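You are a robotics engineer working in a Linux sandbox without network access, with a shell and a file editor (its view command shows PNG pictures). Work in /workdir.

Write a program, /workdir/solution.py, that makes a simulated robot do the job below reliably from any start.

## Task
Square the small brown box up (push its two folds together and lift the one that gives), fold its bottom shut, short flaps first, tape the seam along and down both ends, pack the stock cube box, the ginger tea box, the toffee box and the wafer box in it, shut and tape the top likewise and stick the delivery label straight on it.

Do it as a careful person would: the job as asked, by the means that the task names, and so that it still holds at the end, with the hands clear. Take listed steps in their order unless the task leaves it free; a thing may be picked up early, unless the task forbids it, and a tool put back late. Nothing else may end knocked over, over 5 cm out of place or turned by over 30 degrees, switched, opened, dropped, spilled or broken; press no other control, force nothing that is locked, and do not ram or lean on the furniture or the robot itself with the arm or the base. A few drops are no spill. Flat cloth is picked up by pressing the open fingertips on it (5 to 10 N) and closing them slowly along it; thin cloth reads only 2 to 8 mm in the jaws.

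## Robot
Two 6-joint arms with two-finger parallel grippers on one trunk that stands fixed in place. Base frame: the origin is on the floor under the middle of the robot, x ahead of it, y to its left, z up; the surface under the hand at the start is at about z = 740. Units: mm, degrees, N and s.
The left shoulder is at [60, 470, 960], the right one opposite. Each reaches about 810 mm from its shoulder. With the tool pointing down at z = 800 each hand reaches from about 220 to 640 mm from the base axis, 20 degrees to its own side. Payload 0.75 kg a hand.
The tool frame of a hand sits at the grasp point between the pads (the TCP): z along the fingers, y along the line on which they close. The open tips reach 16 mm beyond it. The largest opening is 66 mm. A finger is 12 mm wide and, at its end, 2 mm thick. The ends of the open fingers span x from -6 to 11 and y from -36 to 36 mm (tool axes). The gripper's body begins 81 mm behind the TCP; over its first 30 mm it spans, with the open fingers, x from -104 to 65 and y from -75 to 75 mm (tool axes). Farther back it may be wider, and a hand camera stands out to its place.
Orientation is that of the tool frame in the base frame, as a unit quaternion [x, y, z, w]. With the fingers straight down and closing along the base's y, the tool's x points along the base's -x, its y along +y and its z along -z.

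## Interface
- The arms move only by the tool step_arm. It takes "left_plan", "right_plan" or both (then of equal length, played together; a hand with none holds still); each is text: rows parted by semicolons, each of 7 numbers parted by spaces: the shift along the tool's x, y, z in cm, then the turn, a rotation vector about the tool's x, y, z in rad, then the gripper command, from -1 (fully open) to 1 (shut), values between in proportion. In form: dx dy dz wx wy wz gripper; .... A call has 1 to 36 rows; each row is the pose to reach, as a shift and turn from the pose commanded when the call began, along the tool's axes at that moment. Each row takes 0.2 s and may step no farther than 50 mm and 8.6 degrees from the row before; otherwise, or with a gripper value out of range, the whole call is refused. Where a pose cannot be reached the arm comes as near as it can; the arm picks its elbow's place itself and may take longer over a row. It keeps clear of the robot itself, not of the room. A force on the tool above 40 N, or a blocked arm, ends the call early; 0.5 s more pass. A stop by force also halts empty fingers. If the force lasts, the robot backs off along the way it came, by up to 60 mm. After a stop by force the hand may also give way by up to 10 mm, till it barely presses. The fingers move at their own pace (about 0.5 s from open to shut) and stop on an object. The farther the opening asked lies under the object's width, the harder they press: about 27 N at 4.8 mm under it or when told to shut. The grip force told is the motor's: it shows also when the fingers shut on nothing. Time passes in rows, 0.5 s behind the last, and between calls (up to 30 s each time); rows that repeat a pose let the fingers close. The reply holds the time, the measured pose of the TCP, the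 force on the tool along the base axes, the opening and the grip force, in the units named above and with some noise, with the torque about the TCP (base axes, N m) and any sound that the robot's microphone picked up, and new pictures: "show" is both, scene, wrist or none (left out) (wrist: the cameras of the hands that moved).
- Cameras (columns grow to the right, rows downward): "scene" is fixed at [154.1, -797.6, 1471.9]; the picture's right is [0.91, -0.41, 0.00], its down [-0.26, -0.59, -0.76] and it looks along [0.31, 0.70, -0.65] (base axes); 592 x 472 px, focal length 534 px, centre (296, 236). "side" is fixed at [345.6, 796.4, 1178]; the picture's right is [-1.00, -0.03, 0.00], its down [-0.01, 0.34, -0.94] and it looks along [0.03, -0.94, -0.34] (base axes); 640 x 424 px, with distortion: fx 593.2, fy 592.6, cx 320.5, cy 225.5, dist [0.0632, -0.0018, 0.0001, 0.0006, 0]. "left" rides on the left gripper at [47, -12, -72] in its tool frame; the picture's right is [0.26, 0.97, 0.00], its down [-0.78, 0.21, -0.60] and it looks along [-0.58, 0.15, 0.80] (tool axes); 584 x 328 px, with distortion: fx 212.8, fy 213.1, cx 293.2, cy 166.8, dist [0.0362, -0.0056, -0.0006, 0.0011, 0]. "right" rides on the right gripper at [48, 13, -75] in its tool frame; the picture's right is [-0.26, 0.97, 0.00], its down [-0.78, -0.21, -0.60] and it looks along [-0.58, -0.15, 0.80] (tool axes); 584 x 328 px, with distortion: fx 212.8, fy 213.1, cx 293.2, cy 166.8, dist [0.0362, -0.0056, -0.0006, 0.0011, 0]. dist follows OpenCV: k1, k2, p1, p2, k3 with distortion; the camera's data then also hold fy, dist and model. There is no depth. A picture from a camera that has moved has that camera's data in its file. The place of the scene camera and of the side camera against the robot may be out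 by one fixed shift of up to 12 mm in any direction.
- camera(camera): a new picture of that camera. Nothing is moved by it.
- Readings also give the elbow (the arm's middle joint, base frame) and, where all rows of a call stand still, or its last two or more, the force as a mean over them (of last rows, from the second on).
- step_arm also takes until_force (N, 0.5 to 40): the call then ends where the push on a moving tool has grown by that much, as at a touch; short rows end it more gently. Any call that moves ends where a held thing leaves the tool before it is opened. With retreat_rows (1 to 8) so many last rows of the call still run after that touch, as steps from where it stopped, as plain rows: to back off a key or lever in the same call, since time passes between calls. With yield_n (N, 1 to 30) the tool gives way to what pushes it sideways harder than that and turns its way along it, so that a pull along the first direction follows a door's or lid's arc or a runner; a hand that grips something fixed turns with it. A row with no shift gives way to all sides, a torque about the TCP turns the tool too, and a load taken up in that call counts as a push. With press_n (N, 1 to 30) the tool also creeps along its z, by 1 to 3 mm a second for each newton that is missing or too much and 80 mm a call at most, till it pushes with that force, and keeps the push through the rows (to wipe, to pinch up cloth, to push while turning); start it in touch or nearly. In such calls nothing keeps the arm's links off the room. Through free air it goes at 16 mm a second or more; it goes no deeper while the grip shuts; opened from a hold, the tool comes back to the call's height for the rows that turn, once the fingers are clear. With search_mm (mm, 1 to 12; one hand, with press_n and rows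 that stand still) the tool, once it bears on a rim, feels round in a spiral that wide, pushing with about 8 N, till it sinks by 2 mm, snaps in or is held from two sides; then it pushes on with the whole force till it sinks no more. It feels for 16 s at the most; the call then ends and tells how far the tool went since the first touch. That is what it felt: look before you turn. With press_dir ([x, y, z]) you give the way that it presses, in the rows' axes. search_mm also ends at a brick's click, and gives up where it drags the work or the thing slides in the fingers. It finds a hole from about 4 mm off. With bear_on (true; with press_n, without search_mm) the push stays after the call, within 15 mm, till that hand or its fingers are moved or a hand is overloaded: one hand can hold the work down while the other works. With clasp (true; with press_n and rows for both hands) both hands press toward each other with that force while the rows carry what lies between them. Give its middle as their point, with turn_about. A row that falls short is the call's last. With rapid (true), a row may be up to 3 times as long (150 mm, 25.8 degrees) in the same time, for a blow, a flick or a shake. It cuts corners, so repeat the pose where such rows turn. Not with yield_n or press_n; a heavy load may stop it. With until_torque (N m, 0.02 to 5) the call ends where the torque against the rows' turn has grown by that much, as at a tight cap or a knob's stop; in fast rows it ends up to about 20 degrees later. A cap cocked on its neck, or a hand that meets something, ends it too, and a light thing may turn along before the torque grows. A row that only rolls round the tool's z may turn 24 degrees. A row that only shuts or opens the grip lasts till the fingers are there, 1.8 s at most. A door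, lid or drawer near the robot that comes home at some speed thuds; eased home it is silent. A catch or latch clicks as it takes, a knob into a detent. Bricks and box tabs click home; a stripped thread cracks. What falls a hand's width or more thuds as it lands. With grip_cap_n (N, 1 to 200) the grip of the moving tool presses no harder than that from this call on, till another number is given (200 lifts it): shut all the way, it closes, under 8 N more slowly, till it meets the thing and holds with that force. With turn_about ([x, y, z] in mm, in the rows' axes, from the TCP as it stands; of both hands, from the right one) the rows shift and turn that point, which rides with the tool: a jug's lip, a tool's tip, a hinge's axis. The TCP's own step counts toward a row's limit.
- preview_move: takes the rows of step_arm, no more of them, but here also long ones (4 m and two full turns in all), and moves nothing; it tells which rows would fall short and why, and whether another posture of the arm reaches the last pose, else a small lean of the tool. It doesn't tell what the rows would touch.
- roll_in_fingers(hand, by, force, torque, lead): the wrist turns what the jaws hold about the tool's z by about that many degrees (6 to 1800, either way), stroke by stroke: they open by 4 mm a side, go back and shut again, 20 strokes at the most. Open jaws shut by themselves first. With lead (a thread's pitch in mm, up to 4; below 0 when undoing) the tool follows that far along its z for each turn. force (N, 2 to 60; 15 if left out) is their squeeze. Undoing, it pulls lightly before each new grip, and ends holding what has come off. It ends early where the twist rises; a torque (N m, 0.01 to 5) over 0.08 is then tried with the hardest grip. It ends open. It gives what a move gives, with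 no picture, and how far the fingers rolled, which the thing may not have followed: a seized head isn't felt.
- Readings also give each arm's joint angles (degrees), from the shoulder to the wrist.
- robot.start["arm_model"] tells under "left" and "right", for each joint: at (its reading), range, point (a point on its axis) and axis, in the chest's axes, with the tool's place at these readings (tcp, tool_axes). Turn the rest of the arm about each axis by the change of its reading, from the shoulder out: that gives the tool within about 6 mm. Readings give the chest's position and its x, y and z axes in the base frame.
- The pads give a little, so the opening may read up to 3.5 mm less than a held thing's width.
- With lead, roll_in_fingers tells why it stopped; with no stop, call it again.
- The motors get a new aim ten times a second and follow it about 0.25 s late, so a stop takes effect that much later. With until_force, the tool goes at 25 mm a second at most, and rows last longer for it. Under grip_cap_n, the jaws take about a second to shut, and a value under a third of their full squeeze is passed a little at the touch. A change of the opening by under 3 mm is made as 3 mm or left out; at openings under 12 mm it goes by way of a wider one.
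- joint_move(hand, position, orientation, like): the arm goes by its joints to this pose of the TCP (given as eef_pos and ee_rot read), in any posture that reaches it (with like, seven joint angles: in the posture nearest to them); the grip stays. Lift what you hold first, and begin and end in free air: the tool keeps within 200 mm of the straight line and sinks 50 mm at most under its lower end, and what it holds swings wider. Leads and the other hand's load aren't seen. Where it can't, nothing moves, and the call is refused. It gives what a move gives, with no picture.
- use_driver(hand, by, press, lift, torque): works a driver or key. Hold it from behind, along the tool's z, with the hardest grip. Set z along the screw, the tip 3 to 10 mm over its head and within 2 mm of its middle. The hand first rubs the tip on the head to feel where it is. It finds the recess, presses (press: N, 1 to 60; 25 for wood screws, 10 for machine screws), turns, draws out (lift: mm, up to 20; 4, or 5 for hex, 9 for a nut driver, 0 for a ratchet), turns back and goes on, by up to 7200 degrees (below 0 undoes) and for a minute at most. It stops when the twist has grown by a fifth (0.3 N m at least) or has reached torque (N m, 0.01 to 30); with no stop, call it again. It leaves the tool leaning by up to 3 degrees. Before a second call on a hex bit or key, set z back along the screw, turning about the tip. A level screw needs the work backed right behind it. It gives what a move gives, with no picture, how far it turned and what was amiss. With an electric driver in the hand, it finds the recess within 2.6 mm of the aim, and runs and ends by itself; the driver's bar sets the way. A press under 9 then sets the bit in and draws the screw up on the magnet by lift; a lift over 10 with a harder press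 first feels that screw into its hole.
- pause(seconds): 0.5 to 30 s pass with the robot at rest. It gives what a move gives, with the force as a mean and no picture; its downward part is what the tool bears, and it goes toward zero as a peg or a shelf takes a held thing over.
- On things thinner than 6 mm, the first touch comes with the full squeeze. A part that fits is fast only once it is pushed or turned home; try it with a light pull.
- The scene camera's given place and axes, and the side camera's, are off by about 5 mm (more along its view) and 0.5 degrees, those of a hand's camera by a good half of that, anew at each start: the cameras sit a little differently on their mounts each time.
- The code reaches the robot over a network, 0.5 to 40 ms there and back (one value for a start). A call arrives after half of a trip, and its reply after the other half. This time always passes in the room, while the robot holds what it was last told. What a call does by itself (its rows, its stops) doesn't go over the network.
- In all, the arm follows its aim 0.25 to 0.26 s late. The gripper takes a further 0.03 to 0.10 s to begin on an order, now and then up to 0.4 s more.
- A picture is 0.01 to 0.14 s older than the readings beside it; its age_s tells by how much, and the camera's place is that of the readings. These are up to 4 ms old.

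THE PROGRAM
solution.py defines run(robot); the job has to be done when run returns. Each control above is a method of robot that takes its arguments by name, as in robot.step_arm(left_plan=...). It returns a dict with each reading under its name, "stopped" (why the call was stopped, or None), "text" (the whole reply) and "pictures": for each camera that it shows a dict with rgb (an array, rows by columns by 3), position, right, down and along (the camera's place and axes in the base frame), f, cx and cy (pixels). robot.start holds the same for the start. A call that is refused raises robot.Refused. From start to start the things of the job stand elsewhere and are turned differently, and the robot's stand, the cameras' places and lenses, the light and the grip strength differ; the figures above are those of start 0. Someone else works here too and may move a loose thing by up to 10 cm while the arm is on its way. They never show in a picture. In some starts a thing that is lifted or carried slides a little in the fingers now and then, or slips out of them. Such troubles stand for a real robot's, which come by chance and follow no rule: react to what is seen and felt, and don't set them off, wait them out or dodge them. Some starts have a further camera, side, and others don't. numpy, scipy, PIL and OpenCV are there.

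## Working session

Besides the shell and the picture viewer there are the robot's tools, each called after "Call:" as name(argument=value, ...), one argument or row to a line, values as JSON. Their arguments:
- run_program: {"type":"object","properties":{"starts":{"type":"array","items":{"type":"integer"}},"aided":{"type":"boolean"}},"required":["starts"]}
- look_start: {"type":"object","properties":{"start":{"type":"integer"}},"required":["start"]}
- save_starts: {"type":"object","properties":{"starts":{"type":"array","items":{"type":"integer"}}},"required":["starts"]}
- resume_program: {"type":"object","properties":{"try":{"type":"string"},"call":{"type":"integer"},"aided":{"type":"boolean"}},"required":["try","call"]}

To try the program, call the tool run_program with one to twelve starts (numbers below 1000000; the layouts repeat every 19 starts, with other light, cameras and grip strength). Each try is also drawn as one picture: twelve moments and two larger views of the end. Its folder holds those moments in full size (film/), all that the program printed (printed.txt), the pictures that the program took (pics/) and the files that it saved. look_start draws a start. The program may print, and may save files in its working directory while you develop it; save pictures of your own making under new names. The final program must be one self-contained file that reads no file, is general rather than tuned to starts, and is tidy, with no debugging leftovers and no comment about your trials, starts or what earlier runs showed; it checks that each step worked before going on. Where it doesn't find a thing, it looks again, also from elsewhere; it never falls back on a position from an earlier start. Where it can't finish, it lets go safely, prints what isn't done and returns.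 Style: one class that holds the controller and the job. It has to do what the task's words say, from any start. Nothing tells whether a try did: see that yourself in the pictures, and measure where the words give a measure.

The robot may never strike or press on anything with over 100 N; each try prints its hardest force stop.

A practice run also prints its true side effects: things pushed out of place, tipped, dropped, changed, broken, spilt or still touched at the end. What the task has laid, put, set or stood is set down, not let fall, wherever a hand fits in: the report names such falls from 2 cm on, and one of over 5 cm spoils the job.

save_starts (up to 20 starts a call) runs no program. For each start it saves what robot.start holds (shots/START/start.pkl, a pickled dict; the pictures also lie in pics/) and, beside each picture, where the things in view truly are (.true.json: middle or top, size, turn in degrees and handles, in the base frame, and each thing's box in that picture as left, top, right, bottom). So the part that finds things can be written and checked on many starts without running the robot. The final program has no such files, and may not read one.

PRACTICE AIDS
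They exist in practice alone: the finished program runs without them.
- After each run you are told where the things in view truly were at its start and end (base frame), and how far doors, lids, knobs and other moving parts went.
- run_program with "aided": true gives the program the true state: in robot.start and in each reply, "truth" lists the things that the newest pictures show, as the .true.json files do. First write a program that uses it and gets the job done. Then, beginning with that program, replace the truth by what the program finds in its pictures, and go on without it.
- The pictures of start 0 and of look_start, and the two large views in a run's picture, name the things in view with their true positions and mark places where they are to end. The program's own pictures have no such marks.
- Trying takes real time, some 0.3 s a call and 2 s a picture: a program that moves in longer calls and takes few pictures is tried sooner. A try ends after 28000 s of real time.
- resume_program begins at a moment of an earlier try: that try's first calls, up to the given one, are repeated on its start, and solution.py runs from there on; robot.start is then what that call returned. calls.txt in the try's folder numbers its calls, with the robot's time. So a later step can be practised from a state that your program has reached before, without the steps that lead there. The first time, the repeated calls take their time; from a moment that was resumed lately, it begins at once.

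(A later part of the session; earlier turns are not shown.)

Call:
run_program(
  starts=[210,221,222,223,224,225,226,227],
  aided=true,
)

```text
start 210: the program ran to its end; ended at 1391 s after 499 calls; force stops 0; side effects: none; picture: runs/095_start210/film.png
truly, at the start (base frame, mm): small brown box middle [368.0, -128.0, 742.0], turned -64.0 degrees; stock cube box middle [301.0, 81.0, 755.0], turned 11.0 degrees; small brown box inside top [327.0, -147.0, 818.0], turned -64.0 degrees; ginger tea box middle [289.0, 215.0, 760.0], turned 27.0 degrees; toffee box middle [429.0, 60.0, 756.0], turned 164.0 degrees; wafer box middle [425.0, 203.0, 759.0], turned 168.0 degrees; delivery label middle [573.0, 167.0, 815.0], turned -78.0 degrees; small brown box left wall middle [352.0, -96.0, 748.0], turned to 2.0 degrees (shut 90.0, open 0.0); small brown box left bottom flap middle [276.0, -133.0, 748.0], turned to 0.0 degrees (shut 90.0, open 0.0); small brown box front bottom flap middle [288.0, -166.0, 742.0], turned to 0.0 degrees (shut 90.0, open 0.0); small brown box left top flap middle [429.0, -60.0, 748.0], turned to 0.0 degrees (shut 90.0, open 0.0); small brown box front top flap middle [448.0, -90.0, 742.0], turned to 0.0 degrees (shut 90.0, open 0.0); small brown box back wall middle [432.0, -263.0, 751.0], turned to 178.0 degrees (shut 90.0, open 0.0); small brown box back bottom flap middle [352.0, -302.0, 751.0], turned to 0.0 degrees (shut 90.0, open 0.0); small brown box back top flap middle [513.0, -225.0, 751.0], turned to 0.0 degrees (shut 90.0, open 0.0); small brown box right wall middle [448.0, -295.0, 744.0], turned to 2.0 degrees (shut 90.0, open 0.0)
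truly, at the end (base frame, mm): small brown box middle [402.0, -49.0, 792.0], turned -34.0 degrees; stock cube box middle [335.0, -46.0, 762.0], turned 145.0 degrees; small brown box inside top [359.0, -112.0, 748.0], turned -34.0 degrees; ginger tea box middle [379.0, -179.0, 767.0], turned 149.0 degrees; toffee box middle [294.0, -118.0, 763.0], turned 145.0 degrees; wafer box middle [421.0, -110.0, 766.0], turned 147.0 degrees; delivery label middle [358.0, -115.0, 845.0], turned -125.0 degrees; red tape gun middle [448.0, -520.0, 769.0], turned 25.0 degrees; small brown box back top flap middle [338.0, -145.0, 843.0], turned to 90.2 degrees (shut 90.0, open 0.0); small brown box back wall middle [316.0, -176.0, 792.0], turned to 90.2 degrees (shut 90.0, open 0.0); small brown box right top flap middle [420.0, -154.0, 839.0], turned to 90.0 degrees (shut 90.0, open 0.0); small brown box right wall middle [452.0, -175.0, 792.0], turned to 89.8 degrees (shut 90.0, open 0.0); small brown box front top flap middle [381.0, -80.0, 843.0], turned to 90.3 degrees (shut 90.0, open 0.0)
truly, parts that move: small brown box left wall turns from 90 (shut) to 0 (open) degrees: 2 at the start, 2 to 92.6 on the way, 89.8 at the end; small brown box left bottom flap turns from 90 (shut) to 0 (open) degrees: 0 at the start, 0 to 126.9 on the way, 89.7 at the end; small brown box front bottom flap turns from 90 (shut) to 0 (open) degrees: 0 at the start, -1.2 to 90.3 on the way, 90 at the end; small brown box left top flap turns from 90 (shut) to 0 (open) degrees: 0 at the start, 0 to 119.3 on the way, 90 at the end; small brown box front top flap turns from 90 (shut) to 0 (open) degrees: 0 at the start, -24.6 to 90.3 on the way, 90.3 at the end; small brown box back wall turns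 from 90 (shut) to 0 (open) degrees: 178 at the start, 87.4 to 178 on the way, 90.2 at the end; small brown box back bottom flap turns from 90 (shut) to 0 (open) degrees: 0 at the start, -8.7 to 90.3 on the way, 90 at the end; small brown box back top flap turns from 90 (shut) to 0 (open) degrees: 0 at the start, -25.2 to 90.3 on the way, 90.2 at the end
Could not pack 1 of the goods: a move was stopped in row 6 (right hand): the held thing left the tool; the commanded pose is now the measured one.
Could not pack 1 of the goods: the stock cube box has tipped over.
The box is packed, taped and labelled.

start 221: the program ran to its end; ended at 1410 s after 501 calls; force stops 0; side effects: none; picture: runs/095_start221/film.png
truly, at the start (base frame, mm): small brown box middle [375.0, -162.0, 742.0], turned -86.0 degrees; stock cube box middle [292.0, -3.0, 755.0], turned 175.0 degrees; small brown box inside top [331.0, -165.0, 818.0], turned -86.0 degrees; ginger tea box middle [338.0, 165.0, 760.0], turned -4.0 degrees; toffee box middle [424.0, 55.0, 756.0], turned 36.0 degrees; wafer box middle [282.0, 277.0, 759.0], turned 164.0 degrees; delivery label middle [543.0, 120.0, 815.0], turned -65.0 degrees; small brown box left wall middle [373.0, -127.0, 748.0], turned to 2.0 degrees (shut 90.0, open 0.0); small brown box left bottom flap middle [288.0, -133.0, 748.0], turned to 0.0 degrees (shut 90.0, open 0.0); small brown box front bottom flap middle [286.0, -168.0, 742.0], turned to 0.0 degrees (shut 90.0, open 0.0); small brown box back wall middle [386.0, -311.0, 751.0], turned to 178.0 degrees (shut 90.0, open 0.0); small brown box left top flap middle [457.0, -121.0, 748.0], turned to 0.0 degrees (shut 90.0, open 0.0); small brown box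 front top flap middle [464.0, -155.0, 742.0], turned to 0.0 degrees (shut 90.0, open 0.0); small brown box back bottom flap middle [297.0, -317.0, 751.0], turned to 0.0 degrees (shut 90.0, open 0.0); small brown box back top flap middle [474.0, -305.0, 751.0], turned to 0.0 degrees (shut 90.0, open 0.0); small brown box right wall middle [388.0, -346.0, 744.0], turned to 2.0 degrees (shut 90.0, open 0.0)
truly, at the end (base frame, mm): small brown box middle [395.0, -54.0, 792.0], turned -35.0 degrees; stock cube box middle [333.0, -53.0, 762.0], turned -35.0 degrees; small brown box inside top [351.0, -117.0, 748.0], turned -35.0 degrees; ginger tea box middle [417.0, -109.0, 767.0], turned 148.0 degrees; toffee box middle [289.0, -121.0, 763.0], turned 147.0 degrees; wafer box middle [372.0, -178.0, 766.0], turned -33.0 degrees; delivery label middle [348.0, -115.0, 845.0], turned -125.0 degrees; red tape gun middle [409.0, -519.0, 769.0], turned 8.0 degrees; small brown box back top flap middle [329.0, -149.0, 843.0], turned to 90.2 degrees (shut 90.0, open 0.0); small brown box back wall middle [308.0, -180.0, 792.0], turned to 90.3 degrees (shut 90.0, open 0.0); small brown box right wall middle [443.0, -182.0, 792.0], turned to 89.7 degrees (shut 90.0, open 0.0)
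truly, parts that move: small brown box left wall turns from 90 (shut) to 0 (open) degrees: 2 at the start, 2 to 90.8 on the way, 89.7 at the end; small brown box left bottom flap turns from 90 (shut) to 0 (open) degrees: 0 at the start, 0 to 122.9 on the way, 89.7 at the end; small brown box front bottom flap turns from 90 (shut) to 0 (open) degrees: 0 at the start, -1.5 to 90.3 on the way, 90 at the end; small brown box back wall turns from 90 (shut) to 0 (open) degrees: 178 at the start, 89.2 to 178 on the way, 90.3 at the end; small brown box left top flap turns from 90 (shut) to 0 (open) degrees: 0 at the start, 0 to 117.8 on the way, 90 at the end; small brown box front top flap turns from 90 (shut) to 0 (open) degrees: 0 at the start, -23.9 to 90.3 on the way, 90.3 at the end; small brown box back bottom flap turns from 90 (shut) to 0 (open) degrees: 0 at the start, -11.3 to 90.3 on the way, 90 at the end; small brown box back top flap turns from 90 (shut) to 0 (open) degrees: 0 at the start, -25 to 90.3 on the way, 90.2 at the end
The box is packed, taped and labelled.

start 222: the program ran to its end; ended at 1251 s after 498 calls; force stops 6, the hardest at 50 N; side effects: none; picture: runs/095_start222/film.png
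truly, at the start (base frame, mm): small brown box middle [414.0, -236.0, 742.0], turned -106.0 degrees; stock cube box middle [299.0, -31.0, 755.0], turned -13.0 degrees; small brown box inside top [371.0, -224.0, 818.0], turned -106.0 degrees; ginger tea box middle [273.0, 90.0, 760.0], turned 53.0 degrees; toffee box middle [449.0, -19.0, 756.0], turned 66.0 degrees; wafer box middle [518.0, 146.0, 759.0], turned -11.0 degrees; delivery label middle [596.0, 19.0, 815.0], turned -91.0 degrees; small brown box back bottom flap middle [287.0, -355.0, 751.0], turned to 0.0 degrees (shut 90.0, open 0.0); small brown box front bottom flap middle [328.0, -211.0, 742.0], turned to 0.0 degrees (shut 90.0, open 0.0); small brown box back wall middle [372.0, -380.0, 751.0], turned to 178.0 degrees (shut 90.0, open 0.0); small brown box left bottom flap middle [342.0, -179.0, 748.0], turned to 0.0 degrees (shut 90.0, open 0.0); small brown box left wall middle [424.0, -202.0, 748.0], turned to 2.0 degrees (shut 90.0, open 0.0); small brown box right bottom flap middle [281.0, -390.0, 744.0], turned to -0.0 degrees (shut 90.0, open 0.0); small brown box right wall middle [362.0, -414.0, 744.0], turned to 2.0 degrees (shut 90.0, open 0.0); small brown box back top flap middle [457.0, -405.0, 751.0], turned to 0.0 degrees (shut 90.0, open 0.0); small brown box front top flap middle [499.0, -261.0, 742.0], turned to 0.0 degrees (shut 90.0, open 0.0)
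truly, at the end (base frame, mm): small brown box middle [354.0, -12.0, 866.0], turned 145.0 degrees; stock cube box middle [402.0, 118.0, 755.0], turned 15.0 degrees; small brown box inside top [311.0, -75.0, 911.0], turned 145.0 degrees; ginger tea box middle [262.0, 102.0, 760.0], turned 34.0 degrees; toffee box middle [487.0, -9.0, 756.0], turned 14.0 degrees; wafer box middle [518.0, 146.0, 759.0], turned -11.0 degrees; delivery label middle [596.0, 19.0, 815.0], turned -91.0 degrees; small brown box left bottom flap middle [371.0, -117.0, 913.0], turned to 89.7 degrees (shut 90.0, open 0.0); small brown box back bottom flap middle [289.0, -107.0, 917.0], turned to 89.9 degrees (shut 90.0, open 0.0); small brown box back wall middle [267.0, -139.0, 866.0], turned to 90.0 degrees (shut 90.0, open 0.0); red tape gun middle [399.0, -665.0, 769.0], turned 21.0 degrees; small brown box left wall middle [402.0, -139.0, 866.0], turned to 90.0 degrees (shut 90.0, open 0.0); small brown box back top flap middle [267.0, -139.0, 778.0], turned to 0.1 degrees (shut 90.0, open 0.0); small brown box front bottom flap middle [332.0, -44.0, 917.0], turned to 89.9 degrees (shut 90.0, open 0.0)
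truly, parts that move: small brown box back bottom flap turns from 90 (shut) to 0 (open) degrees: 0 at the start, -10 to 90.3 on the way, 89.9 at the end; small brown box front bottom flap turns from 90 (shut) to 0 (open) degrees: 0 at the start, -1.1 to 90.3 on the way, 89.9 at the end; small brown box back wall turns from 90 (shut) to 0 (open) degrees: 178 at the start, 89.9 to 178 on the way, 90 at the end; small brown box left bottom flap turns from 90 (shut) to 0 (open) degrees: 0 at the start, 0 to 131.6 on the way, 89.7 at the end; small brown box left wall turns from 90 (shut) to 0 (open) degrees: 2 at the start, 2 to 90.1 on the way, 90 at the end; small brown box right bottom flap turns from 90 (shut) to 0 (open) degrees: -0 at the start, -0 to 122.8 on the way, 89.7 at the end; small brown box right wall turns from 90 (shut) to 0 (open) degrees: 2 at the start, 2 to 90.1 on the way, 90 at the end; small brown box back top flap turns from 90 (shut) to 0 (open) degrees: 0 at the start, -2.8 to 5.4 on the way, 0.1 at the end
Could not shut and tape its bottom: the tape was not cut.
Could not shut and tape its bottom: a move was stopped in row 35 (right hand): the held thing left the tool; the commanded pose is now the measured one.
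Could not find what has fallen: a move was stopped in row 19 (right hand): the held thing left the tool; the commanded pose is now the measured one.
Could not find what has fallen: the tape gun is not to be seen.
Could not shut and tape its bottom: a move was stopped in row 6 (right hand): the force on the tool passed its limit at 46 N (the readings are from after the stop); the commanded pose is now the measured one.
Could not find what has fallen: a move was stopped in row 18 (right hand): the held thing left the tool; the commanded pose is now the measured one.
Could not find what has fallen: a move was stopped in row 6 (right hand): the force on the tool passed its limit at 45 N (the readings are from after the stop); the commanded pose is now the measured one.
Could not shut and tape its bottom: a move was stopped in row 6 (right hand): the force on the tool passed its limit at 50 N (the readings are from after the stop); the commanded pose is now the measured one.
Could not find what has fallen: a move was stopped in row 29 (right hand): the held thing left the tool; the commanded pose is now the measured one.
Could not find what has fallen: a move was stopped in row 6 (right hand): the force on the tool passed its limit at 45 N (the readings are from after the stop); the commanded pose is now the measured one.
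Could not shut and tape its bottom: a move was stopped in row 6 (right hand): the force on the tool passed its limit at 48 N (the readings are from after the stop); the commanded pose is now the measured one.
Not done: shut and tape its bottom, turn it over, pack 1 of the goods, pack 2 of the goods, pack 3 of the goods, pack 4 of the goods, shut and tape the top, stick the label on, clear the hands.

start 223: the program ran to its end; ended at 1368 s after 481 calls; force stops 0; side effects: none; picture: runs/095_start223/film.png
truly, at the start (base frame, mm): small brown box middle [390.0, -75.0, 742.0], turned -90.0 degrees; stock cube box middle [315.0, 94.0, 755.0], turned -118.0 degrees; small brown box inside top [345.0, -75.0, 818.0], turned -90.0 degrees; ginger tea box middle [398.0, 232.0, 760.0], turned 8.0 degrees; toffee box middle [455.0, 147.0, 756.0], turned -86.0 degrees; wafer box middle [436.0, 321.0, 759.0], turned 7.0 degrees; delivery label middle [545.0, 180.0, 815.0], turned -90.0 degrees; small brown box left bottom flap middle [305.0, -40.0, 748.0], turned to 0.0 degrees (shut 90.0, open 0.0); small brown box front bottom flap middle [301.0, -75.0, 742.0], turned to 0.0 degrees (shut 90.0, open 0.0); small brown box left wall middle [390.0, -40.0, 748.0], turned to 2.0 degrees (shut 90.0, open 0.0); small brown box back bottom flap middle [301.0, -225.0, 751.0], turned to 0.0 degrees (shut 90.0, open 0.0); small brown box back wall middle [390.0, -225.0, 751.0], turned to 178.0 degrees (shut 90.0, open 0.0); small brown box left top flap middle [475.0, -40.0, 748.0], turned to 0.0 degrees (shut 90.0, open 0.0); small brown box front top flap middle [479.0, -75.0, 742.0], turned to 0.0 degrees (shut 90.0, open 0.0); label feeder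 middle [571.0, 180.0, 777.0], turned -90.0 degrees; small brown box back top flap middle [479.0, -225.0, 751.0], turned to 0.0 degrees (shut 90.0, open 0.0)
truly, at the end (base frame, mm): small brown box middle [402.0, -58.0, 792.0], turned -30.0 degrees; stock cube box middle [341.0, -65.0, 762.0], turned -28.0 degrees; small brown box inside top [364.0, -124.0, 748.0], turned -30.0 degrees; ginger tea box middle [430.0, -109.0, 767.0], turned -26.0 degrees; toffee box middle [300.0, -133.0, 763.0], turned -30.0 degrees; wafer box middle [388.0, -186.0, 766.0], turned -33.0 degrees; delivery label middle [364.0, -121.0, 845.0], turned -121.0 degrees; red tape gun middle [418.0, -491.0, 769.0], turned 9.0 degrees; small brown box back top flap middle [345.0, -158.0, 843.0], turned to 90.2 degrees (shut 90.0, open 0.0); small brown box back wall middle [326.0, -191.0, 792.0], turned to 90.2 degrees (shut 90.0, open 0.0); small brown box right top flap middle [428.0, -161.0, 839.0], turned to 90.0 degrees (shut 90.0, open 0.0); small brown box right wall middle [461.0, -180.0, 792.0], turned to 89.8 degrees (shut 90.0, open 0.0); small brown box left top flap middle [300.0, -88.0, 839.0], turned to 90.0 degrees (shut 90.0, open 0.0); small brown box front top flap middle [383.0, -91.0, 843.0], turned to 90.3 degrees (shut 90.0, open 0.0)
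truly, parts that move: small brown box left bottom flap turns from 90 (shut) to 0 (open) degrees: 0 at the start, 0 to 123.3 on the way, 89.7 at the end; small brown box front bottom flap turns from 90 (shut) to 0 (open) degrees: 0 at the start, -0.7 to 90.3 on the way, 90 at the end; small brown box left wall turns from 90 (shut) to 0 (open) degrees: 2 at the start, 2 to 93.2 on the way, 89.8 at the end; small brown box back bottom flap turns from 90 (shut) to 0 (open) degrees: 0 at the start, -9.6 to 90.3 on the way, 90 at the end; small brown box back wall turns from 90 (shut) to 0 (open) degrees: 178 at the start, 86.8 to 178 on the way, 90.2 at the end; small brown box left top flap turns from 90 (shut) to 0 (open) degrees: 0 at the start, 0 to 126 on the way, 90 at the end; small brown box front top flap turns from 90 (shut) to 0 (open) degrees: 0 at the start, -23.7 to 90.3 on the way, 90.3 at the end; small brown box back top flap turns from 90 (shut) to 0 (open) degrees: 0 at the start, -25.1 to 90.3 on the way, 90.2 at the end
Could not shut and tape the top: the tape has gaps.
The box is packed, taped and labelled.

start 224: the program ran to its end; ended at 1436 s after 526 calls; force stops 1, the hardest at 41 N; side effects: none; picture: runs/095_start224/film.png
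truly, at the start (base frame, mm): small brown box middle [270.0, -191.0, 742.0], turned -76.0 degrees; stock cube box middle [253.0, 12.0, 755.0], turned 117.0 degrees; small brown box inside top [227.0, -202.0, 818.0], turned -76.0 degrees; ginger tea box middle [280.0, 212.0, 760.0], turned -116.0 degrees; toffee box middle [389.0, -7.0, 756.0], turned -14.0 degrees; wafer box middle [370.0, 105.0, 759.0], turned -82.0 degrees; delivery label middle [529.0, -11.0, 815.0], turned -86.0 degrees; small brown box back top flap middle [392.0, -315.0, 751.0], turned to 0.0 degrees (shut 90.0, open 0.0); small brown box right top flap middle [397.0, -350.0, 744.0], turned to -0.0 degrees (shut 90.0, open 0.0); small brown box back wall middle [306.0, -336.0, 751.0], turned to 178.0 degrees (shut 90.0, open 0.0); small brown box right wall middle [314.0, -371.0, 744.0], turned to 2.0 degrees (shut 90.0, open 0.0); red tape gun middle [414.0, -552.0, 769.0], turned 21.0 degrees; small brown box front top flap middle [356.0, -170.0, 742.0], turned to 0.0 degrees (shut 90.0, open 0.0); small brown box left top flap middle [344.0, -136.0, 748.0], turned to 0.0 degrees (shut 90.0, open 0.0); small brown box back bottom flap middle [220.0, -358.0, 751.0], turned to 0.0 degrees (shut 90.0, open 0.0); small brown box right bottom flap middle [232.0, -391.0, 744.0], turned to -0.0 degrees (shut 90.0, open 0.0)
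truly, at the end (base frame, mm): small brown box middle [387.0, -55.0, 792.0], turned -33.0 degrees; stock cube box middle [329.0, -58.0, 762.0], turned -33.0 degrees; small brown box inside top [345.0, -119.0, 748.0], turned -33.0 degrees; ginger tea box middle [372.0, -183.0, 767.0], turned -31.0 degrees; toffee box middle [284.0, -124.0, 763.0], turned -35.0 degrees; wafer box middle [411.0, -112.0, 766.0], turned -34.0 degrees; delivery label middle [346.0, -109.0, 845.0], turned -123.0 degrees; red tape gun middle [419.0, -551.0, 769.0], turned 19.0 degrees; small brown box back top flap middle [324.0, -152.0, 843.0], turned to 90.2 degrees (shut 90.0, open 0.0); small brown box right top flap middle [406.0, -160.0, 839.0], turned to 90.0 degrees (shut 90.0, open 0.0); small brown box back wall middle [303.0, -184.0, 792.0], turned to 90.4 degrees (shut 90.0, open 0.0); small brown box right wall middle [438.0, -181.0, 792.0], turned to 89.6 degrees (shut 90.0, open 0.0); small brown box front top flap middle [366.0, -87.0, 843.0], turned to 90.3 degrees (shut 90.0, open 0.0)
truly, parts that move: small brown box back top flap turns from 90 (shut) to 0 (open) degrees: 0 at the start, -24.9 to 90.3 on the way, 90.2 at the end; small brown box right top flap turns from 90 (shut) to 0 (open) degrees: -0 at the start, -0 to 121.8 on the way, 90 at the end; small brown box back wall turns from 90 (shut) to 0 (open) degrees: 178 at the start, 88.9 to 178 on the way, 90.4 at the end; small brown box right wall turns from 90 (shut) to 0 (open) degrees: 2 at the start, 2 to 91.1 on the way, 89.6 at the end; small brown box front top flap turns from 90 (shut) to 0 (open) degrees: 0 at the start, -22.9 to 90.3 on the way, 90.3 at the end; small brown box left top flap turns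 from 90 (shut) to 0 (open) degrees: 0 at the start, 0 to 119.3 on the way, 90 at the end; small brown box back bottom flap turns from 90 (shut) to 0 (open) degrees: 0 at the start, -7.4 to 90.3 on the way, 90 at the end; small brown box right bottom flap turns from 90 (shut) to 0 (open) degrees: -0 at the start, -0 to 139.8 on the way, 89.7 at the end
The box is packed, taped and labelled.

start 225: the program ran to its end; ended at 1511 s after 536 calls; force stops 0; side effects: none; picture: runs/095_start225/film.png
truly, at the start (base frame, mm): small brown box middle [385.0, -172.0, 742.0], turned -81.0 degrees; stock cube box middle [573.0, -48.0, 755.0], turned -34.0 degrees; small brown box inside top [341.0, -179.0, 818.0], turned -81.0 degrees; ginger tea box middle [416.0, 97.0, 760.0], turned -3.0 degrees; toffee box middle [485.0, 173.0, 756.0], turned -11.0 degrees; wafer box middle [441.0, 8.0, 759.0], turned 174.0 degrees; delivery label middle [642.0, 94.0, 815.0], turned -89.0 degrees; small brown box left wall middle [379.0, -137.0, 748.0], turned to 2.0 degrees (shut 90.0, open 0.0); small brown box left bottom flap middle [295.0, -151.0, 748.0], turned to 0.0 degrees (shut 90.0, open 0.0); small brown box front bottom flap middle [297.0, -186.0, 742.0], turned to 0.0 degrees (shut 90.0, open 0.0); small brown box back wall middle [408.0, -320.0, 751.0], turned to 178.0 degrees (shut 90.0, open 0.0); small brown box back bottom flap middle [321.0, -334.0, 751.0], turned to 0.0 degrees (shut 90.0, open 0.0); small brown box left top flap middle [463.0, -124.0, 748.0], turned to 0.0 degrees (shut 90.0, open 0.0); small brown box front top flap middle [472.0, -158.0, 742.0], turned to 0.0 degrees (shut 90.0, open 0.0); small brown box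 right wall middle [414.0, -355.0, 744.0], turned to 2.0 degrees (shut 90.0, open 0.0); small brown box back top flap middle [496.0, -306.0, 751.0], turned to 0.0 degrees (shut 90.0, open 0.0)
truly, at the end (base frame, mm): small brown box middle [433.0, -55.0, 792.0], turned -31.0 degrees; stock cube box middle [368.0, -59.0, 762.0], turned 148.0 degrees; small brown box inside top [393.0, -120.0, 748.0], turned -31.0 degrees; ginger tea box middle [420.0, -187.0, 767.0], turned 155.0 degrees; toffee box middle [329.0, -129.0, 763.0], turned -30.0 degrees; wafer box middle [460.0, -118.0, 766.0], turned -30.0 degrees; delivery label middle [388.0, -120.0, 845.0], turned -121.0 degrees; small brown box back top flap middle [374.0, -154.0, 843.0], turned to 90.2 degrees (shut 90.0, open 0.0); small brown box back wall middle [354.0, -187.0, 792.0], turned to 90.3 degrees (shut 90.0, open 0.0); small brown box right top flap middle [457.0, -159.0, 839.0], turned to 90.0 degrees (shut 90.0, open 0.0); small brown box right wall middle [489.0, -179.0, 792.0], turned to 89.7 degrees (shut 90.0, open 0.0); small brown box left top flap middle [331.0, -82.0, 839.0], turned to 90.0 degrees (shut 90.0, open 0.0); small brown box front top flap middle [413.0, -87.0, 843.0], turned to 90.3 degrees (shut 90.0, open 0.0)
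truly, parts that move: small brown box left wall turns from 90 (shut) to 0 (open) degrees: 2 at the start, 2 to 89.8 on the way, 89.7 at the end; small brown box left bottom flap turns from 90 (shut) to 0 (open) degrees: 0 at the start, 0 to 126.1 on the way, 89.7 at the end; small brown box front bottom flap turns from 90 (shut) to 0 (open) degrees: 0 at the start, -1.5 to 90.3 on the way, 90 at the end; small brown box back wall turns from 90 (shut) to 0 (open) degrees: 178 at the start, 90.2 to 178 on the way, 90.3 at the end; small brown box back bottom flap turns from 90 (shut) to 0 (open) degrees: 0 at the start, -8.9 to 90.3 on the way, 90 at the end; small brown box left top flap turns from 90 (shut) to 0 (open) degrees: 0 at the start, 0 to 125.8 on the way, 90 at the end; small brown box front top flap turns from 90 (shut) to 0 (open) degrees: 0 at the start, -25.1 to 90.3 on the way, 90.3 at the end; small brown box right wall turns from 90 (shut) to 0 (open) degrees: 2 at the start, 2 to 89.8 on the way, 89.7 at the end
The box is packed, taped and labelled.

start 226: the program ran to its end; ended at 1444 s after 532 calls; force stops 0; side effects: none; picture: runs/095_start226/film.png
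truly, at the start (base frame, mm): small brown box middle [460.0, -143.0, 742.0], turned -124.0 degrees; stock cube box middle [283.0, -21.0, 755.0], turned 27.0 degrees; small brown box inside top [423.0, -118.0, 818.0], turned -124.0 degrees; ginger tea box middle [271.0, 144.0, 760.0], turned -119.0 degrees; toffee box middle [459.0, 93.0, 756.0], turned 177.0 degrees; wafer box middle [428.0, 205.0, 759.0], turned 154.0 degrees; delivery label middle [566.0, 138.0, 815.0], turned -107.0 degrees; small brown box back wall middle [377.0, -267.0, 751.0], turned to 178.0 degrees (shut 90.0, open 0.0); small brown box back bottom flap middle [303.0, -217.0, 751.0], turned to 0.0 degrees (shut 90.0, open 0.0); small brown box right bottom flap middle [287.0, -249.0, 744.0], turned to -0.0 degrees (shut 90.0, open 0.0); small brown box front bottom flap middle [387.0, -93.0, 742.0], turned to 0.0 degrees (shut 90.0, open 0.0); small brown box back top flap middle [451.0, -317.0, 751.0], turned to 0.0 degrees (shut 90.0, open 0.0); small brown box left bottom flap middle [410.0, -66.0, 748.0], turned to 0.0 degrees (shut 90.0, open 0.0); small brown box left wall middle [480.0, -113.0, 748.0], turned to 2.0 degrees (shut 90.0, open 0.0); small brown box front top flap middle [534.0, -192.0, 742.0], turned to 0.0 degrees (shut 90.0, open 0.0); small brown box left top flap middle [551.0, -161.0, 748.0], turned to 0.0 degrees (shut 90.0, open 0.0)
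truly, at the end (base frame, mm): small brown box middle [399.0, -44.0, 792.0], turned -34.0 degrees; stock cube box middle [333.0, -43.0, 762.0], turned -34.0 degrees; small brown box inside top [356.0, -108.0, 748.0], turned -34.0 degrees; ginger tea box middle [417.0, -108.0, 767.0], turned 149.0 degrees; toffee box middle [290.0, -112.0, 763.0], turned -34.0 degrees; wafer box middle [378.0, -169.0, 766.0], turned 146.0 degrees; delivery label middle [357.0, -108.0, 845.0], turned -125.0 degrees; red tape gun middle [497.0, -493.0, 769.0], turned 24.0 degrees; small brown box back top flap middle [335.0, -141.0, 843.0], turned to 90.2 degrees (shut 90.0, open 0.0); small brown box back wall middle [314.0, -172.0, 792.0], turned to 90.3 degrees (shut 90.0, open 0.0); small brown box right wall middle [450.0, -171.0, 792.0], turned to 89.7 degrees (shut 90.0, open 0.0)
truly, parts that move: small brown box back wall turns from 90 (shut) to 0 (open) degrees: 178 at the start, 87.3 to 178 on the way, 90.3 at the end; small brown box back bottom flap turns from 90 (shut) to 0 (open) degrees: 0 at the start, -10.5 to 90.3 on the way, 90 at the end; small brown box right bottom flap turns from 90 (shut) to 0 (open) degrees: -0 at the start, -0 to 124.5 on the way, 89.7 at the end; small brown box front bottom flap turns from 90 (shut) to 0 (open) degrees: 0 at the start, -1.5 to 90.3 on the way, 90 at the end; small brown box back top flap turns from 90 (shut) to 0 (open) degrees: 0 at the start, -25 to 90.3 on the way, 90.2 at the end; small brown box left bottom flap turns from 90 (shut) to 0 (open) degrees: 0 at the start, 0 to 127.8 on the way, 89.7 at the end; small brown box left wall turns from 90 (shut) to 0 (open) degrees: 2 at the start, 2 to 92.7 on the way,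 89.7 at the end; small brown box front top flap turns from 90 (shut) to 0 (open) degrees: 0 at the start, -24 to 90.3 on the way, 90.3 at the end
Could not pack 3 of the goods: a move was stopped in row 9 (right hand): the held thing left the tool; the commanded pose is now the measured one.
The box is packed, taped and labelled.

start 227: the program ran to its end; ended at 1346 s after 500 calls; force stops 0; side effects: none; picture: runs/095_start227/film.png
truly, at the start (base frame, mm): small brown box middle [397.0, -169.0, 742.0], turned -91.0 degrees; stock cube box middle [330.0, 8.0, 755.0], turned -89.0 degrees; small brown box inside top [353.0, -168.0, 818.0], turned -91.0 degrees; ginger tea box middle [351.0, 223.0, 760.0], turned -37.0 degrees; toffee box middle [477.0, 22.0, 756.0], turned 29.0 degrees; wafer box middle [470.0, 142.0, 759.0], turned 71.0 degrees; delivery label middle [614.0, 124.0, 815.0], turned -114.0 degrees; small brown box left bottom flap middle [313.0, -132.0, 748.0], turned to 0.0 degrees (shut 90.0, open 0.0); small brown box front bottom flap middle [309.0, -167.0, 742.0], turned to 0.0 degrees (shut 90.0, open 0.0); small brown box left wall middle [398.0, -134.0, 748.0], turned to 2.0 degrees (shut 90.0, open 0.0); small brown box back bottom flap middle [305.0, -317.0, 751.0], turned to 0.0 degrees (shut 90.0, open 0.0); small brown box back wall middle [394.0, -319.0, 751.0], turned to 178.0 degrees (shut 90.0, open 0.0); small brown box left top flap middle [483.0, -136.0, 748.0], turned to 0.0 degrees (shut 90.0, open 0.0); small brown box right bottom flap middle [309.0, -353.0, 744.0], turned to -0.0 degrees (shut 90.0, open 0.0); small brown box front top flap middle [486.0, -171.0, 742.0], turned to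 0.0 degrees (shut 90.0, open 0.0); small brown box right wall middle [394.0, -355.0, 744.0], turned to 2.0 degrees (shut 90.0, open 0.0)
truly, at the end (base frame, mm): small brown box middle [414.0, -66.0, 792.0], turned -33.0 degrees; stock cube box middle [351.0, -64.0, 762.0], turned 146.0 degrees; small brown box inside top [372.0, -130.0, 748.0], turned -33.0 degrees; ginger tea box middle [394.0, -199.0, 767.0], turned -30.0 degrees; toffee box middle [307.0, -135.0, 763.0], turned 147.0 degrees; wafer box middle [433.0, -126.0, 766.0], turned 147.0 degrees; delivery label middle [373.0, -131.0, 845.0], turned -124.0 degrees; small brown box back top flap middle [351.0, -162.0, 843.0], turned to 90.2 degrees (shut 90.0, open 0.0); red tape gun middle [466.0, -560.0, 769.0], turned 30.0 degrees; small brown box back wall middle [330.0, -194.0, 792.0], turned to 90.3 degrees (shut 90.0, open 0.0); small brown box right top flap middle [434.0, -170.0, 839.0], turned to 90.0 degrees (shut 90.0, open 0.0); small brown box right wall middle [466.0, -192.0, 792.0], turned to 89.7 degrees (shut 90.0, open 0.0); small brown box left top flap middle [311.0, -89.0, 839.0], turned to 90.0 degrees (shut 90.0, open 0.0); small brown box front top flap middle [393.0, -97.0, 843.0], turned to 90.3 degrees (shut 90.0, open 0.0)
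truly, parts that move: small brown box left bottom flap turns from 90 (shut) to 0 (open) degrees: 0 at the start, 0 to 128.2 on the way, 89.7 at the end; small brown box front bottom flap turns from 90 (shut) to 0 (open) degrees: 0 at the start, -1.5 to 90.3 on the way, 90 at the end; small brown box left wall turns from 90 (shut) to 0 (open) degrees: 2 at the start, 2 to 91.1 on the way, 89.7 at the end; small brown box back bottom flap turns from 90 (shut) to 0 (open) degrees: 0 at the start, -10.4 to 90.3 on the way, 90 at the end; small brown box back wall turns from 90 (shut) to 0 (open) degrees: 178 at the start, 88.9 to 178 on the way, 90.3 at the end; small brown box left top flap turns from 90 (shut) to 0 (open) degrees: 0 at the start, 0 to 120.9 on the way, 90 at the end; small brown box right bottom flap turns from 90 (shut) to 0 (open) degrees: -0 at the start, -0 to 120.4 on the way, 89.7 at the end; small brown box front top flap turns from 90 (shut) to 0 (open) degrees: 0 at the start, -24.4 to 90.3 on the way, 90.3 at the end
Could not pack 3 of the goods: the right hand cannot get at its work.
The box is packed, taped and labelled.
```

```bash
cd /workdir && cp bak/final092.py solution.py
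wc -l /tmp/dry6.txt; grep ERR /tmp/dry6.txt | sed 's/t[0-9]* n[0-9]* p[0-9]* cpu[0-9]* |//' | cut -c1-330; grep -h "TROUBLE" runs/095_start22[2347]/log.txt | sed 's/the commanded pose is now the measured one//; s/(the readings are from after the stop)//' | cut -c1-230; cat lg
```

```text
103 /tmp/dry6.txt
6/6  bench [345 -130 -34]; drag 0 [70 0]->[415 -296 -126]; sto->[490 200]; tof->[490 320]; drag 130 [-49 49]->[394 -275 -144]; drag 0 [0 40]->[394 -235 -144]; drag 0 [0 40]->[394 -195 -144]; square:1715 l m-999; ERR square the box: the left hand cannot get at its work ['square:1715', 'together:1567', 'reach:57']; order 
13/13  bench [355 -130 -34]; drag -130 [-49 49]->[384 -234 -87]; sto->[400 120]; plan:1408 r m-999; ERR shut and tape its bottom: the right hand cannot get at its work ['seal:2185', 'tape:2122', 'take_gun:2080']; order 
35/16  bench [385 -130 -34]; fill [400 -235 6]; drag -130 [0 100]->[433 -175 -98]; waf->[383 240]; r sto[490 23 -214 0 12 -28 -1]; sto->False; sto->[383 0]; ERR square the box: there is no free spot for the stock cube box ['square:1712', 'lay_out:1705', 'make_room:1697']; order 
54/16  bench [385 -130 -34]; fill [400 -235 6]; waf->[383 240]; slide-line_up; plan:1408 r m-999; ERR shut and tape its bottom: the right hand cannot get at its work ['seal:2185', 'tape:2122', 'take_gun:2080']; order 
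73/16  bench [385 -130 -34]; fill [400 -235 6]; slide-line_up; plan:1408 r m-999; ERR shut and tape its bottom: the right hand cannot get at its work ['seal:2185', 'tape:2122', 'take_gun:2080']; order 
89/13  bench [355 -130 -34]; drag -130 [0 70]->[401 -219 -96]; sto->[400 160]; tof->[310 200]; plan:1408 r m-999; ERR shut and tape its bottom: the right hand cannot get at its work ['seal:2185', 'tape:2122', 'take_gun:2080']; order 
92/16  bench [385 -130 -34]; fill [400 -235 6]; r sto[573 -94 -98 0 0 23 -1]; sto->False; sto->[338 0]; sto->[383 200]; slide-line_up; plan:1408 r m-999; ERR shut and tape its bottom: the right hand cannot get at its work ['seal:2185', 'tape:2122', 'take_gun:2080']; order 
TROUBLE 206 shut and tape its bottom RuntimeError('the tape was not cut') ['seal:2185', 'tape:2147']
TROUBLE 240 shut and tape its bottom RuntimeError('a move was stopped in row 35 (right hand): the held thing left the tool; ') ['seal:2185', 'tape:2122', 'take_gun:2084', 'move:1054', 'play:1002']
TROUBLE 263 find what has fallen RuntimeError('a move was stopped in row 19 (right hand): the held thing left the tool; ') ['find_fallen:1912', 'find_gun:2031', 'fetch_gun:2048', 'draw:1461', 'move:1054', 'play:1002']
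TROUBLE 274 find what has fallen RuntimeError('the tape gun is not to be seen') ['find_fallen:1912', 'find_gun:2021', 'see:2420', 'see:1304']
TROUBLE 318 shut and tape its bottom RuntimeError('a move was stopped in row 6 (right hand): the force on the tool passed its limit at 46 N ; ') ['seal:2185', 'tape:2122', 'take_gun:2075', 'find_gun:2031', 'fetch_gun:2048', 'draw:
TROUBLE 339 find what has fallen RuntimeError('a move was stopped in row 18 (right hand): the held thing left the tool; ') ['find_fallen:1912', 'find_gun:2031', 'fetch_gun:2048', 'draw:1461', 'move:1054', 'play:1002']
TROUBLE 353 find what has fallen RuntimeError('a move was stopped in row 6 (right hand): the force on the tool passed its limit at 45 N ; ') ['find_fallen:1912', 'find_gun:2031', 'fetch_gun:2048', 'draw:1458', 'take:1423', 'move:1
TROUBLE 386 shut and tape its bottom RuntimeError('a move was stopped in row 6 (right hand): the force on the tool passed its limit at 50 N ; ') ['seal:2185', 'tape:2122', 'take_gun:2075', 'find_gun:2031', 'fetch_gun:2048', 'draw:
TROUBLE 408 find what has fallen RuntimeError('a move was stopped in row 29 (right hand): the held thing left the tool; ') ['find_fallen:1912', 'find_gun:2031', 'fetch_gun:2048', 'draw:1461', 'move:1054', 'play:1002']
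TROUBLE 424 find what has fallen RuntimeError('a move was stopped in row 6 (right hand): the force on the tool passed its limit at 45 N ; ') ['find_fallen:1912', 'find_gun:2031', 'fetch_gun:2048', 'draw:1458', 'take:1423', 'move:1
TROUBLE 454 shut and tape its bottom RuntimeError('a move was stopped in row 6 (right hand): the force on the tool passed its limit at 48 N ; ') ['seal:2185', 'tape:2122', 'take_gun:2075', 'find_gun:2031', 'fetch_gun:2048', 'draw:
TROUBLE 441 shut and tape the top RuntimeError('the tape has gaps') ['seal:2187']
TROUBLE 281 pack 3 of the goods RuntimeError('the right hand cannot get at its work') ['pack:1874', 'lift_goods:1483', 'take:1412', 'plan:1408', 'reach:1093']
#!/bin/bash
# lg run from to [regex to drop]
awk -v a=$2 -v b=$3 '{n=($1=="fit"||$1==">"||$1=="TROUBLE")?$2:($1!~/^[0-9]+$/)?m:$1; m=n; if(n+0>=a&&n+0<=b)print}' /workdir/runs/$1/log.txt | grep -Ev "${4:-travel.*\| *$}" | sed -E 's/ t=[0-9]+//; s/\/move//; s/^([0-9]+ |fit [0-9]+ )([a-z_]+\/)*([a-z_]+\/[a-z_]+:)/\1\3/; s/ w66.0| w65.9| w66.1| w0.0| w0.1//g; s/ \| *$//; s/ \|//g; s/-0([] ])/0\1/g; s/; the commanded.*//; s/a move ended early: //'
```

View /workdir/runs/095_start222/film.png

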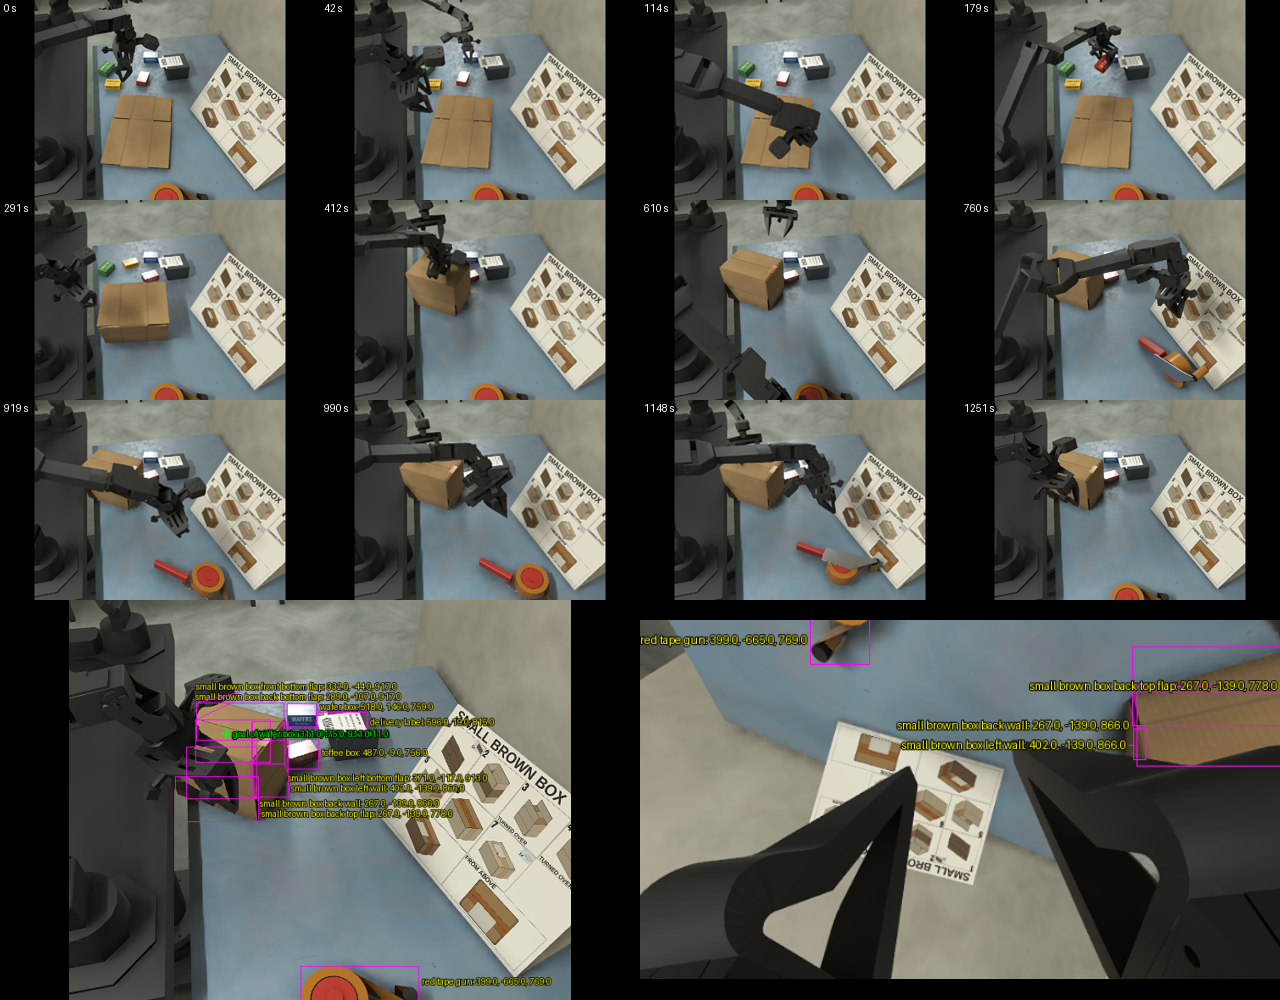

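```bash
cd /workdir && ./lg 095_start222 118 206 | cut -c1-170
```

```text
119 fold_short_flaps/fold:1922 R [242 -64 999] e[0 -1 0] F[1 0 2]
120 fold_short_flaps/fold:1923 R [286 -97 903] e[2 -1 1] F[2 -1 4] bbf -1 lw 87 rbf 123 small [389 -69 866] y147 t90
121 fold_in/fold_short_flaps:1938 R [296 -106 1027] e[2 -2 -3] F[-1 1 -3] rbf 62 small [391 -70 866] y147 t90
fit 123 see/fit:1300 [ 344.6 -132.3 -31.9 4.4 4.2 6.5 67.9 5.9] hits [101] of [109] doubt 0.6
SAW inverted [345 -132 -32 4 4 6 68 6] error [-1 0 1]
125 fold_short_flaps/fold:1922 R [452 -199 998] e[-1 0 -2] F[1 1 1]
126 fold_short_flaps/fold:1923 R [409 -165 904] e[-1 2 2] F[0 2 6] lbf 132
127 fold_in/fold_short_flaps:1938 R [401 -159 1026] e[1 0 -4] F[0 0 -2] lbf 67 small [393 -72 866] y146 t90
fit 129 see/fit:1300 [ 348. -134.9 -32.8 4.3 68.1 5.8 67.9 6.5] hits [103] of [124] doubt 0.5
SAW inverted [348 -135 -33 4 68 6 68 6] error [1 -1 1]
133 shut/fold_in:1958 R [337 -180 947] e[0 -1 -1] F[1 2 2]
134 shut/fold_in:1959 R [334 -178 910] e[0 0 2] F[3 4 3] w65.8 bbf -5 lbf 102 rbf 83 small [377 -64 870] y148 t91
135 shut/fold_in:1960 R [335 -178 906] e[1 -1 1] F[2 2 7] lbf 108 rbf 87
136 shut/fold_in:1961 L [376 -66 1010] e[-2 -1 -1] F[0 -1 2]
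137 shut/fold_in:1962 L [351 -116 986] e[5 1 10] F[-2 6 6] w65.8 btf 5 fbf 35 small [375 -66 866] y148 t90
138 shut/fold_in:1963 R [299 -155 1027] e[0 -1 -3] F[1 -1 -2] bbf -1 lbf 88 rbf 82
139 shut/fold_in:1964 L [341 -128 973] e[3 1 13] F[-2 3 6] fbf 49 rbf 85
140 shut/fold_in:1966 L [357 -101 1040] e[1 0 -10] F[-4 3 -2] btf 1 fbf 38 rbf 83 small [375 -61 866] y148 t90
141 shut/fold_in:1967 L [328 85 1075] e[2 -4 -5] F[4 -2 1]
fit 144 see/fit:1300 [ 329.1 -122.6 -30.2 3.9 85.1 42.8 85. 6.7] hits [92] of [111] doubt 0.6
SAW inverted [329 -123 -30 4 85 43 85 7] error [-2 2 2]
146 shut/fold:1922 R [329 -231 1003] e[-1 0 -1] F[1 1 2]
147 shut/fold:1923 R [365 -175 938] e[3 1 10] F[2 1 9] bbf 90 btf -3 fbf 30 lw 90 rbf 90 small [378 -52 866] y146 t90
149 seal/shut:1985 L [306 -109 933] e[-5 -10 38] F[-5 3 24] w64.9 fbf 89 lbf 90 small [380 -48 866] y146 t90
150 seal/shut:1986 R [333 -226 1026] e[1 1 -3] F[-1 0 -3]
fit 152 seal/shut/<genexpr>/see/fit:1300 [ 336. -117.4 -31.6 1.4 90.1 91.4 90.1 91.7] hits [85] of [120] doubt 0.7
SAW inverted [336 -117 -32 1 90 91 90 92] error [-1 -5 2]
fit 154 see/fit:1300 [ 403.3 -660.8 21.2 0. ] hits [83] of [112] doubt 0.3
SAW tape gun [403 -661 21 0] error [6 3 0]
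fit 156 see/fit:1300 [ 401.3 -660. 21.2 0. ] hits [115] of [121] doubt 0.1
SAW tape gun [401 -660 21 0] error [4 4 0]
158 take_gun/take:1420 R [365 -694 807] e[-4 -2 -1] F[0 -1 2] w44.0
159 take/settle:1421 R [366 -693 806] e[-3 -2 -1] F[0 0 2] w44.0
fit 160 take/unmoved:1422 [ 401.4 -659.3 21.6 0. ] hits [137] of [171] doubt 0.1
161 take_gun/take:1423 R [367 -694 765] e[-2 -2 0] F[0 0 2] w44.0
162 take/jaws:1424 R [366 -693 764] e[-3 -1 -1] F[0 -1 1] w23.6 g9 btf -1
> 162 stopped in row 1 (right hand): the force on the tool passed its limit at 40 N (the readings are from after the stop)
163 jaws/anchor:1117 L [305 -110 933] e[-6 -11 38] F[-5 -1 18] w65.1 g0
164 jaws/anchor:1117 R [366 -693 764] e[0 0 0] F[0 0 -2] w24.3 g0
165 take/jaws:1424 R [369 -692 765] e[-1 0 -1] F[-1 1 -1] w21.8 g33 red t [400 -662 769] y21 t0
166 tape/take_gun:2084 R [351 -727 826] e[0 0 2] F[-3 5 0] w21.8 red t [396 -739 831] y-12 t59
167 tape/take_gun:2084 R [349 -739 884] e[-1 1 -3] F[1 1 -7] w21.8 red t [393 -756 885] y-8 t78
168 reach/travel:1096 R [464 -562 1229] e[-1 -1 -4] F[4 -4 -3] w21.8 red t [433 -558 1255] y142 t86
169 reach/travel:1096 R [467 -300 1146] e[0 0 -3] F[4 0 -4] w21.8 red t [457 -303 1096] y117 t87
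170 reach/travel:1096 R [460 -327 1200] e[0 2 -4] F[1 0 -4] w21.8 red t [463 -340 1146] y87 t97
171 reach/travel:1096 R [598 -273 1011] e[0 0 -2] F[-5 0 -4] w21.8 red t [571 -275 964] y149 t90
174 tape/roll:2093 R [604 -274 952] e[-2 0 -1] F[-1 0 -3] w21.8 phi 151 t90 roller [137 -9 19] fk [133 -1 16] box [-1 5 0]
175 roll_on/roll:2093 R [590 -269 953] e[5 -7 0] F[10 -3 -6] w21.8 phi 150 t90 roller [125 -10 17] fk [121 -1 14] box [-1 5 0]
> 175 heard: rip
176 roll_on/roll:2093 R [594 -273 968] e[3 -8 -2] F[4 -2 -8] w21.8 phi 155 t90 roller [125 -10 46] fk [119 -2 48] box [-1 5 0]
> 176 heard: rip
177 tape/roll:2093 R [503 -211 1112] e[0 0 -3] F[6 0 -3] w21.9 phi 109 t89 roller [108 -9 75] fk [103 0 78] box [-1 5 0]
> 177 heard: rip
179 tape/roll:2093 R [430 -174 1118] e[6 -11 16] F[10 -2 4] w24.3 phi 81 t91 roller [114 -7 59] fk [82 0 64] box [-1 6 0]
180 seal/tape:2136 L [402 -77 933] e[2 -5 40] F[1 -1 18] small [353 -13 866] y145 t90 ginge [262 102 760] y34 t0 red t [439 -192 1063] y54 t93
181 tape/roll:2093 R [296 -90 1121] e[-2 -5 19] F[0 0 0] w21.9 phi 96 t88 roller [-99 -17 66] fk [-92 3 69] box [-45 22 0]
> 181 heard: snap
182 tape/roll:2093 R [133 -2 1091] e[1 0 9] F[2 -3 2] w21.6 phi 46 t89 roller [-117 -22 65] fk [-121 5 72] box [-45 22 0]
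183 tape/roll:2093 R [73 53 979] e[0 0 4] F[2 -3 1] w21.6 phi 5 t87 roller [-120 -26 64] fk [-128 1 68] box [-45 22 0]
185 roll_on/roll:2093 R [82 43 971] e[-3 1 8] F[-2 4 -2] w21.6 phi 3 t89 roller [-105 -2 64] fk [-110 1 67] box [-45 22 0]
186 roll_on/roll:2093 R [93 37 945] e[-1 0 7] F[1 -1 6] w23.0 phi -6 t87 roller [-86 -2 65] fk [-96 2 43] box [-45 22 0]
187 roll_on/roll:2093 R [63 55 966] e[0 0 2] F[0 -1 -6] w21.9 phi 1 t87 roller [-125 -2 64] fk [-134 0 54] box [-45 22 0]
188 roll_on/roll:2093 R [86 41 965] e[-1 0 1] F[-2 3 -6] w21.8 phi 1 t86 roller [-97 -4 63] fk [-106 1 56] box [-45 22 0]
189 roll_on/roll:2093 R [98 35 947] e[-2 2 10] F[-2 1 4] w22.6 phi -4 t87 roller [-81 -1 63] fk [-91 4 46] box [-45 22 0]
190 roll_on/roll:2093 R [63 55 965] e[0 -1 1] F[1 1 -6] w21.9 phi 1 t87 roller [-123 0 65] fk [-133 0 53] box [-45 22 0]
191 roll_on/roll:2093 R [89 39 965] e[-1 0 1] F[-2 3 -6] w21.8 phi 1 t88 roller [-92 1 65] fk [-102 1 56] box [-45 22 0]
192 roll_on/roll:2093 R [104 31 947] e[-1 1 10] F[-1 0 4] w22.6 phi -4 t88 roller [-72 2 63] fk [-84 3 44] box [-45 22 0]
193 seal/tape/cut/<genexpr>/roll:2093 R [161 -17 1068] e[-5 0 22] F[-2 4 8] w24.3 phi 35 t91 roller [-54 2 64] fk [-90 9 43] box [-45 22 0]
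194 seal/tape/cut/<genexpr>/roll:2093 R [167 -19 1060] e[-3 1 13] F[-2 4 4] w23.3 phi 31 t91 roller [-40 6 65] fk [-68 7 47] box [-45 22 0]
195 seal/tape/cut/<genexpr>/roll:2093 R [169 -22 1068] e[-4 0 21] F[-2 4 7] w23.3 phi 35 t91 roller [-45 4 64] fk [-73 8 48] box [-45 22 0]
196 tape/roll:2093 R [135 2 1094] e[0 0 2] F[0 0 -4] w23.3 phi 47 t91 roller [-118 5 65] fk [-148 4 53] box [-45 22 0]
197 seal/tape:2143 L [432 1 1010] e[-1 -1 -4] F[5 -4 0]
198 reach/travel:1096 R [304 -120 1204] e[-1 1 -3] F[0 2 -4] w20.4 red t [279 -79 1198] y109 t83
199 reach/travel:1096 R [488 -295 1109] e[-1 0 -3] F[-4 0 -5] w20.4 red t [448 -279 1075] y135 t84
200 reach/travel:1096 R [448 -536 1004] e[0 1 0] F[-3 4 -3] w20.4 red t [459 -546 1055] y9 t79
201 reach/travel:1096 R [349 -739 888] e[-1 0 1] F[-2 4 -3] w20.4 red t [400 -762 888] y-13 t71
202 put_back/put:1437 R [354 -662 764] e[-2 2 -2] F[0 -1 6] w20.6 red t [406 -667 771] y-20 t5
203 put/settle:1438 R [354 -662 764] e[-2 1 -1] F[1 0 4] w20.4
204 put_back/put:1439 R [370 -693 767] e[1 -2 1] F[-2 3 0] w20.4 red t [410 -661 772] y19 t5
205 put/jaws:1441 R [369 -694 767] e[0 -2 1] F[-2 1 2] w44.4 g0 red t [410 -664 769] y20 t0
206 put_back/put:1442 R [369 -694 876] e[0 -2 0] F[-1 0 -3] w44.4
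TROUBLE 206 shut and tape its bottom RuntimeError('the tape was not cut') ['seal:2185', 'tape:2147']
MARK T207 call 207
```

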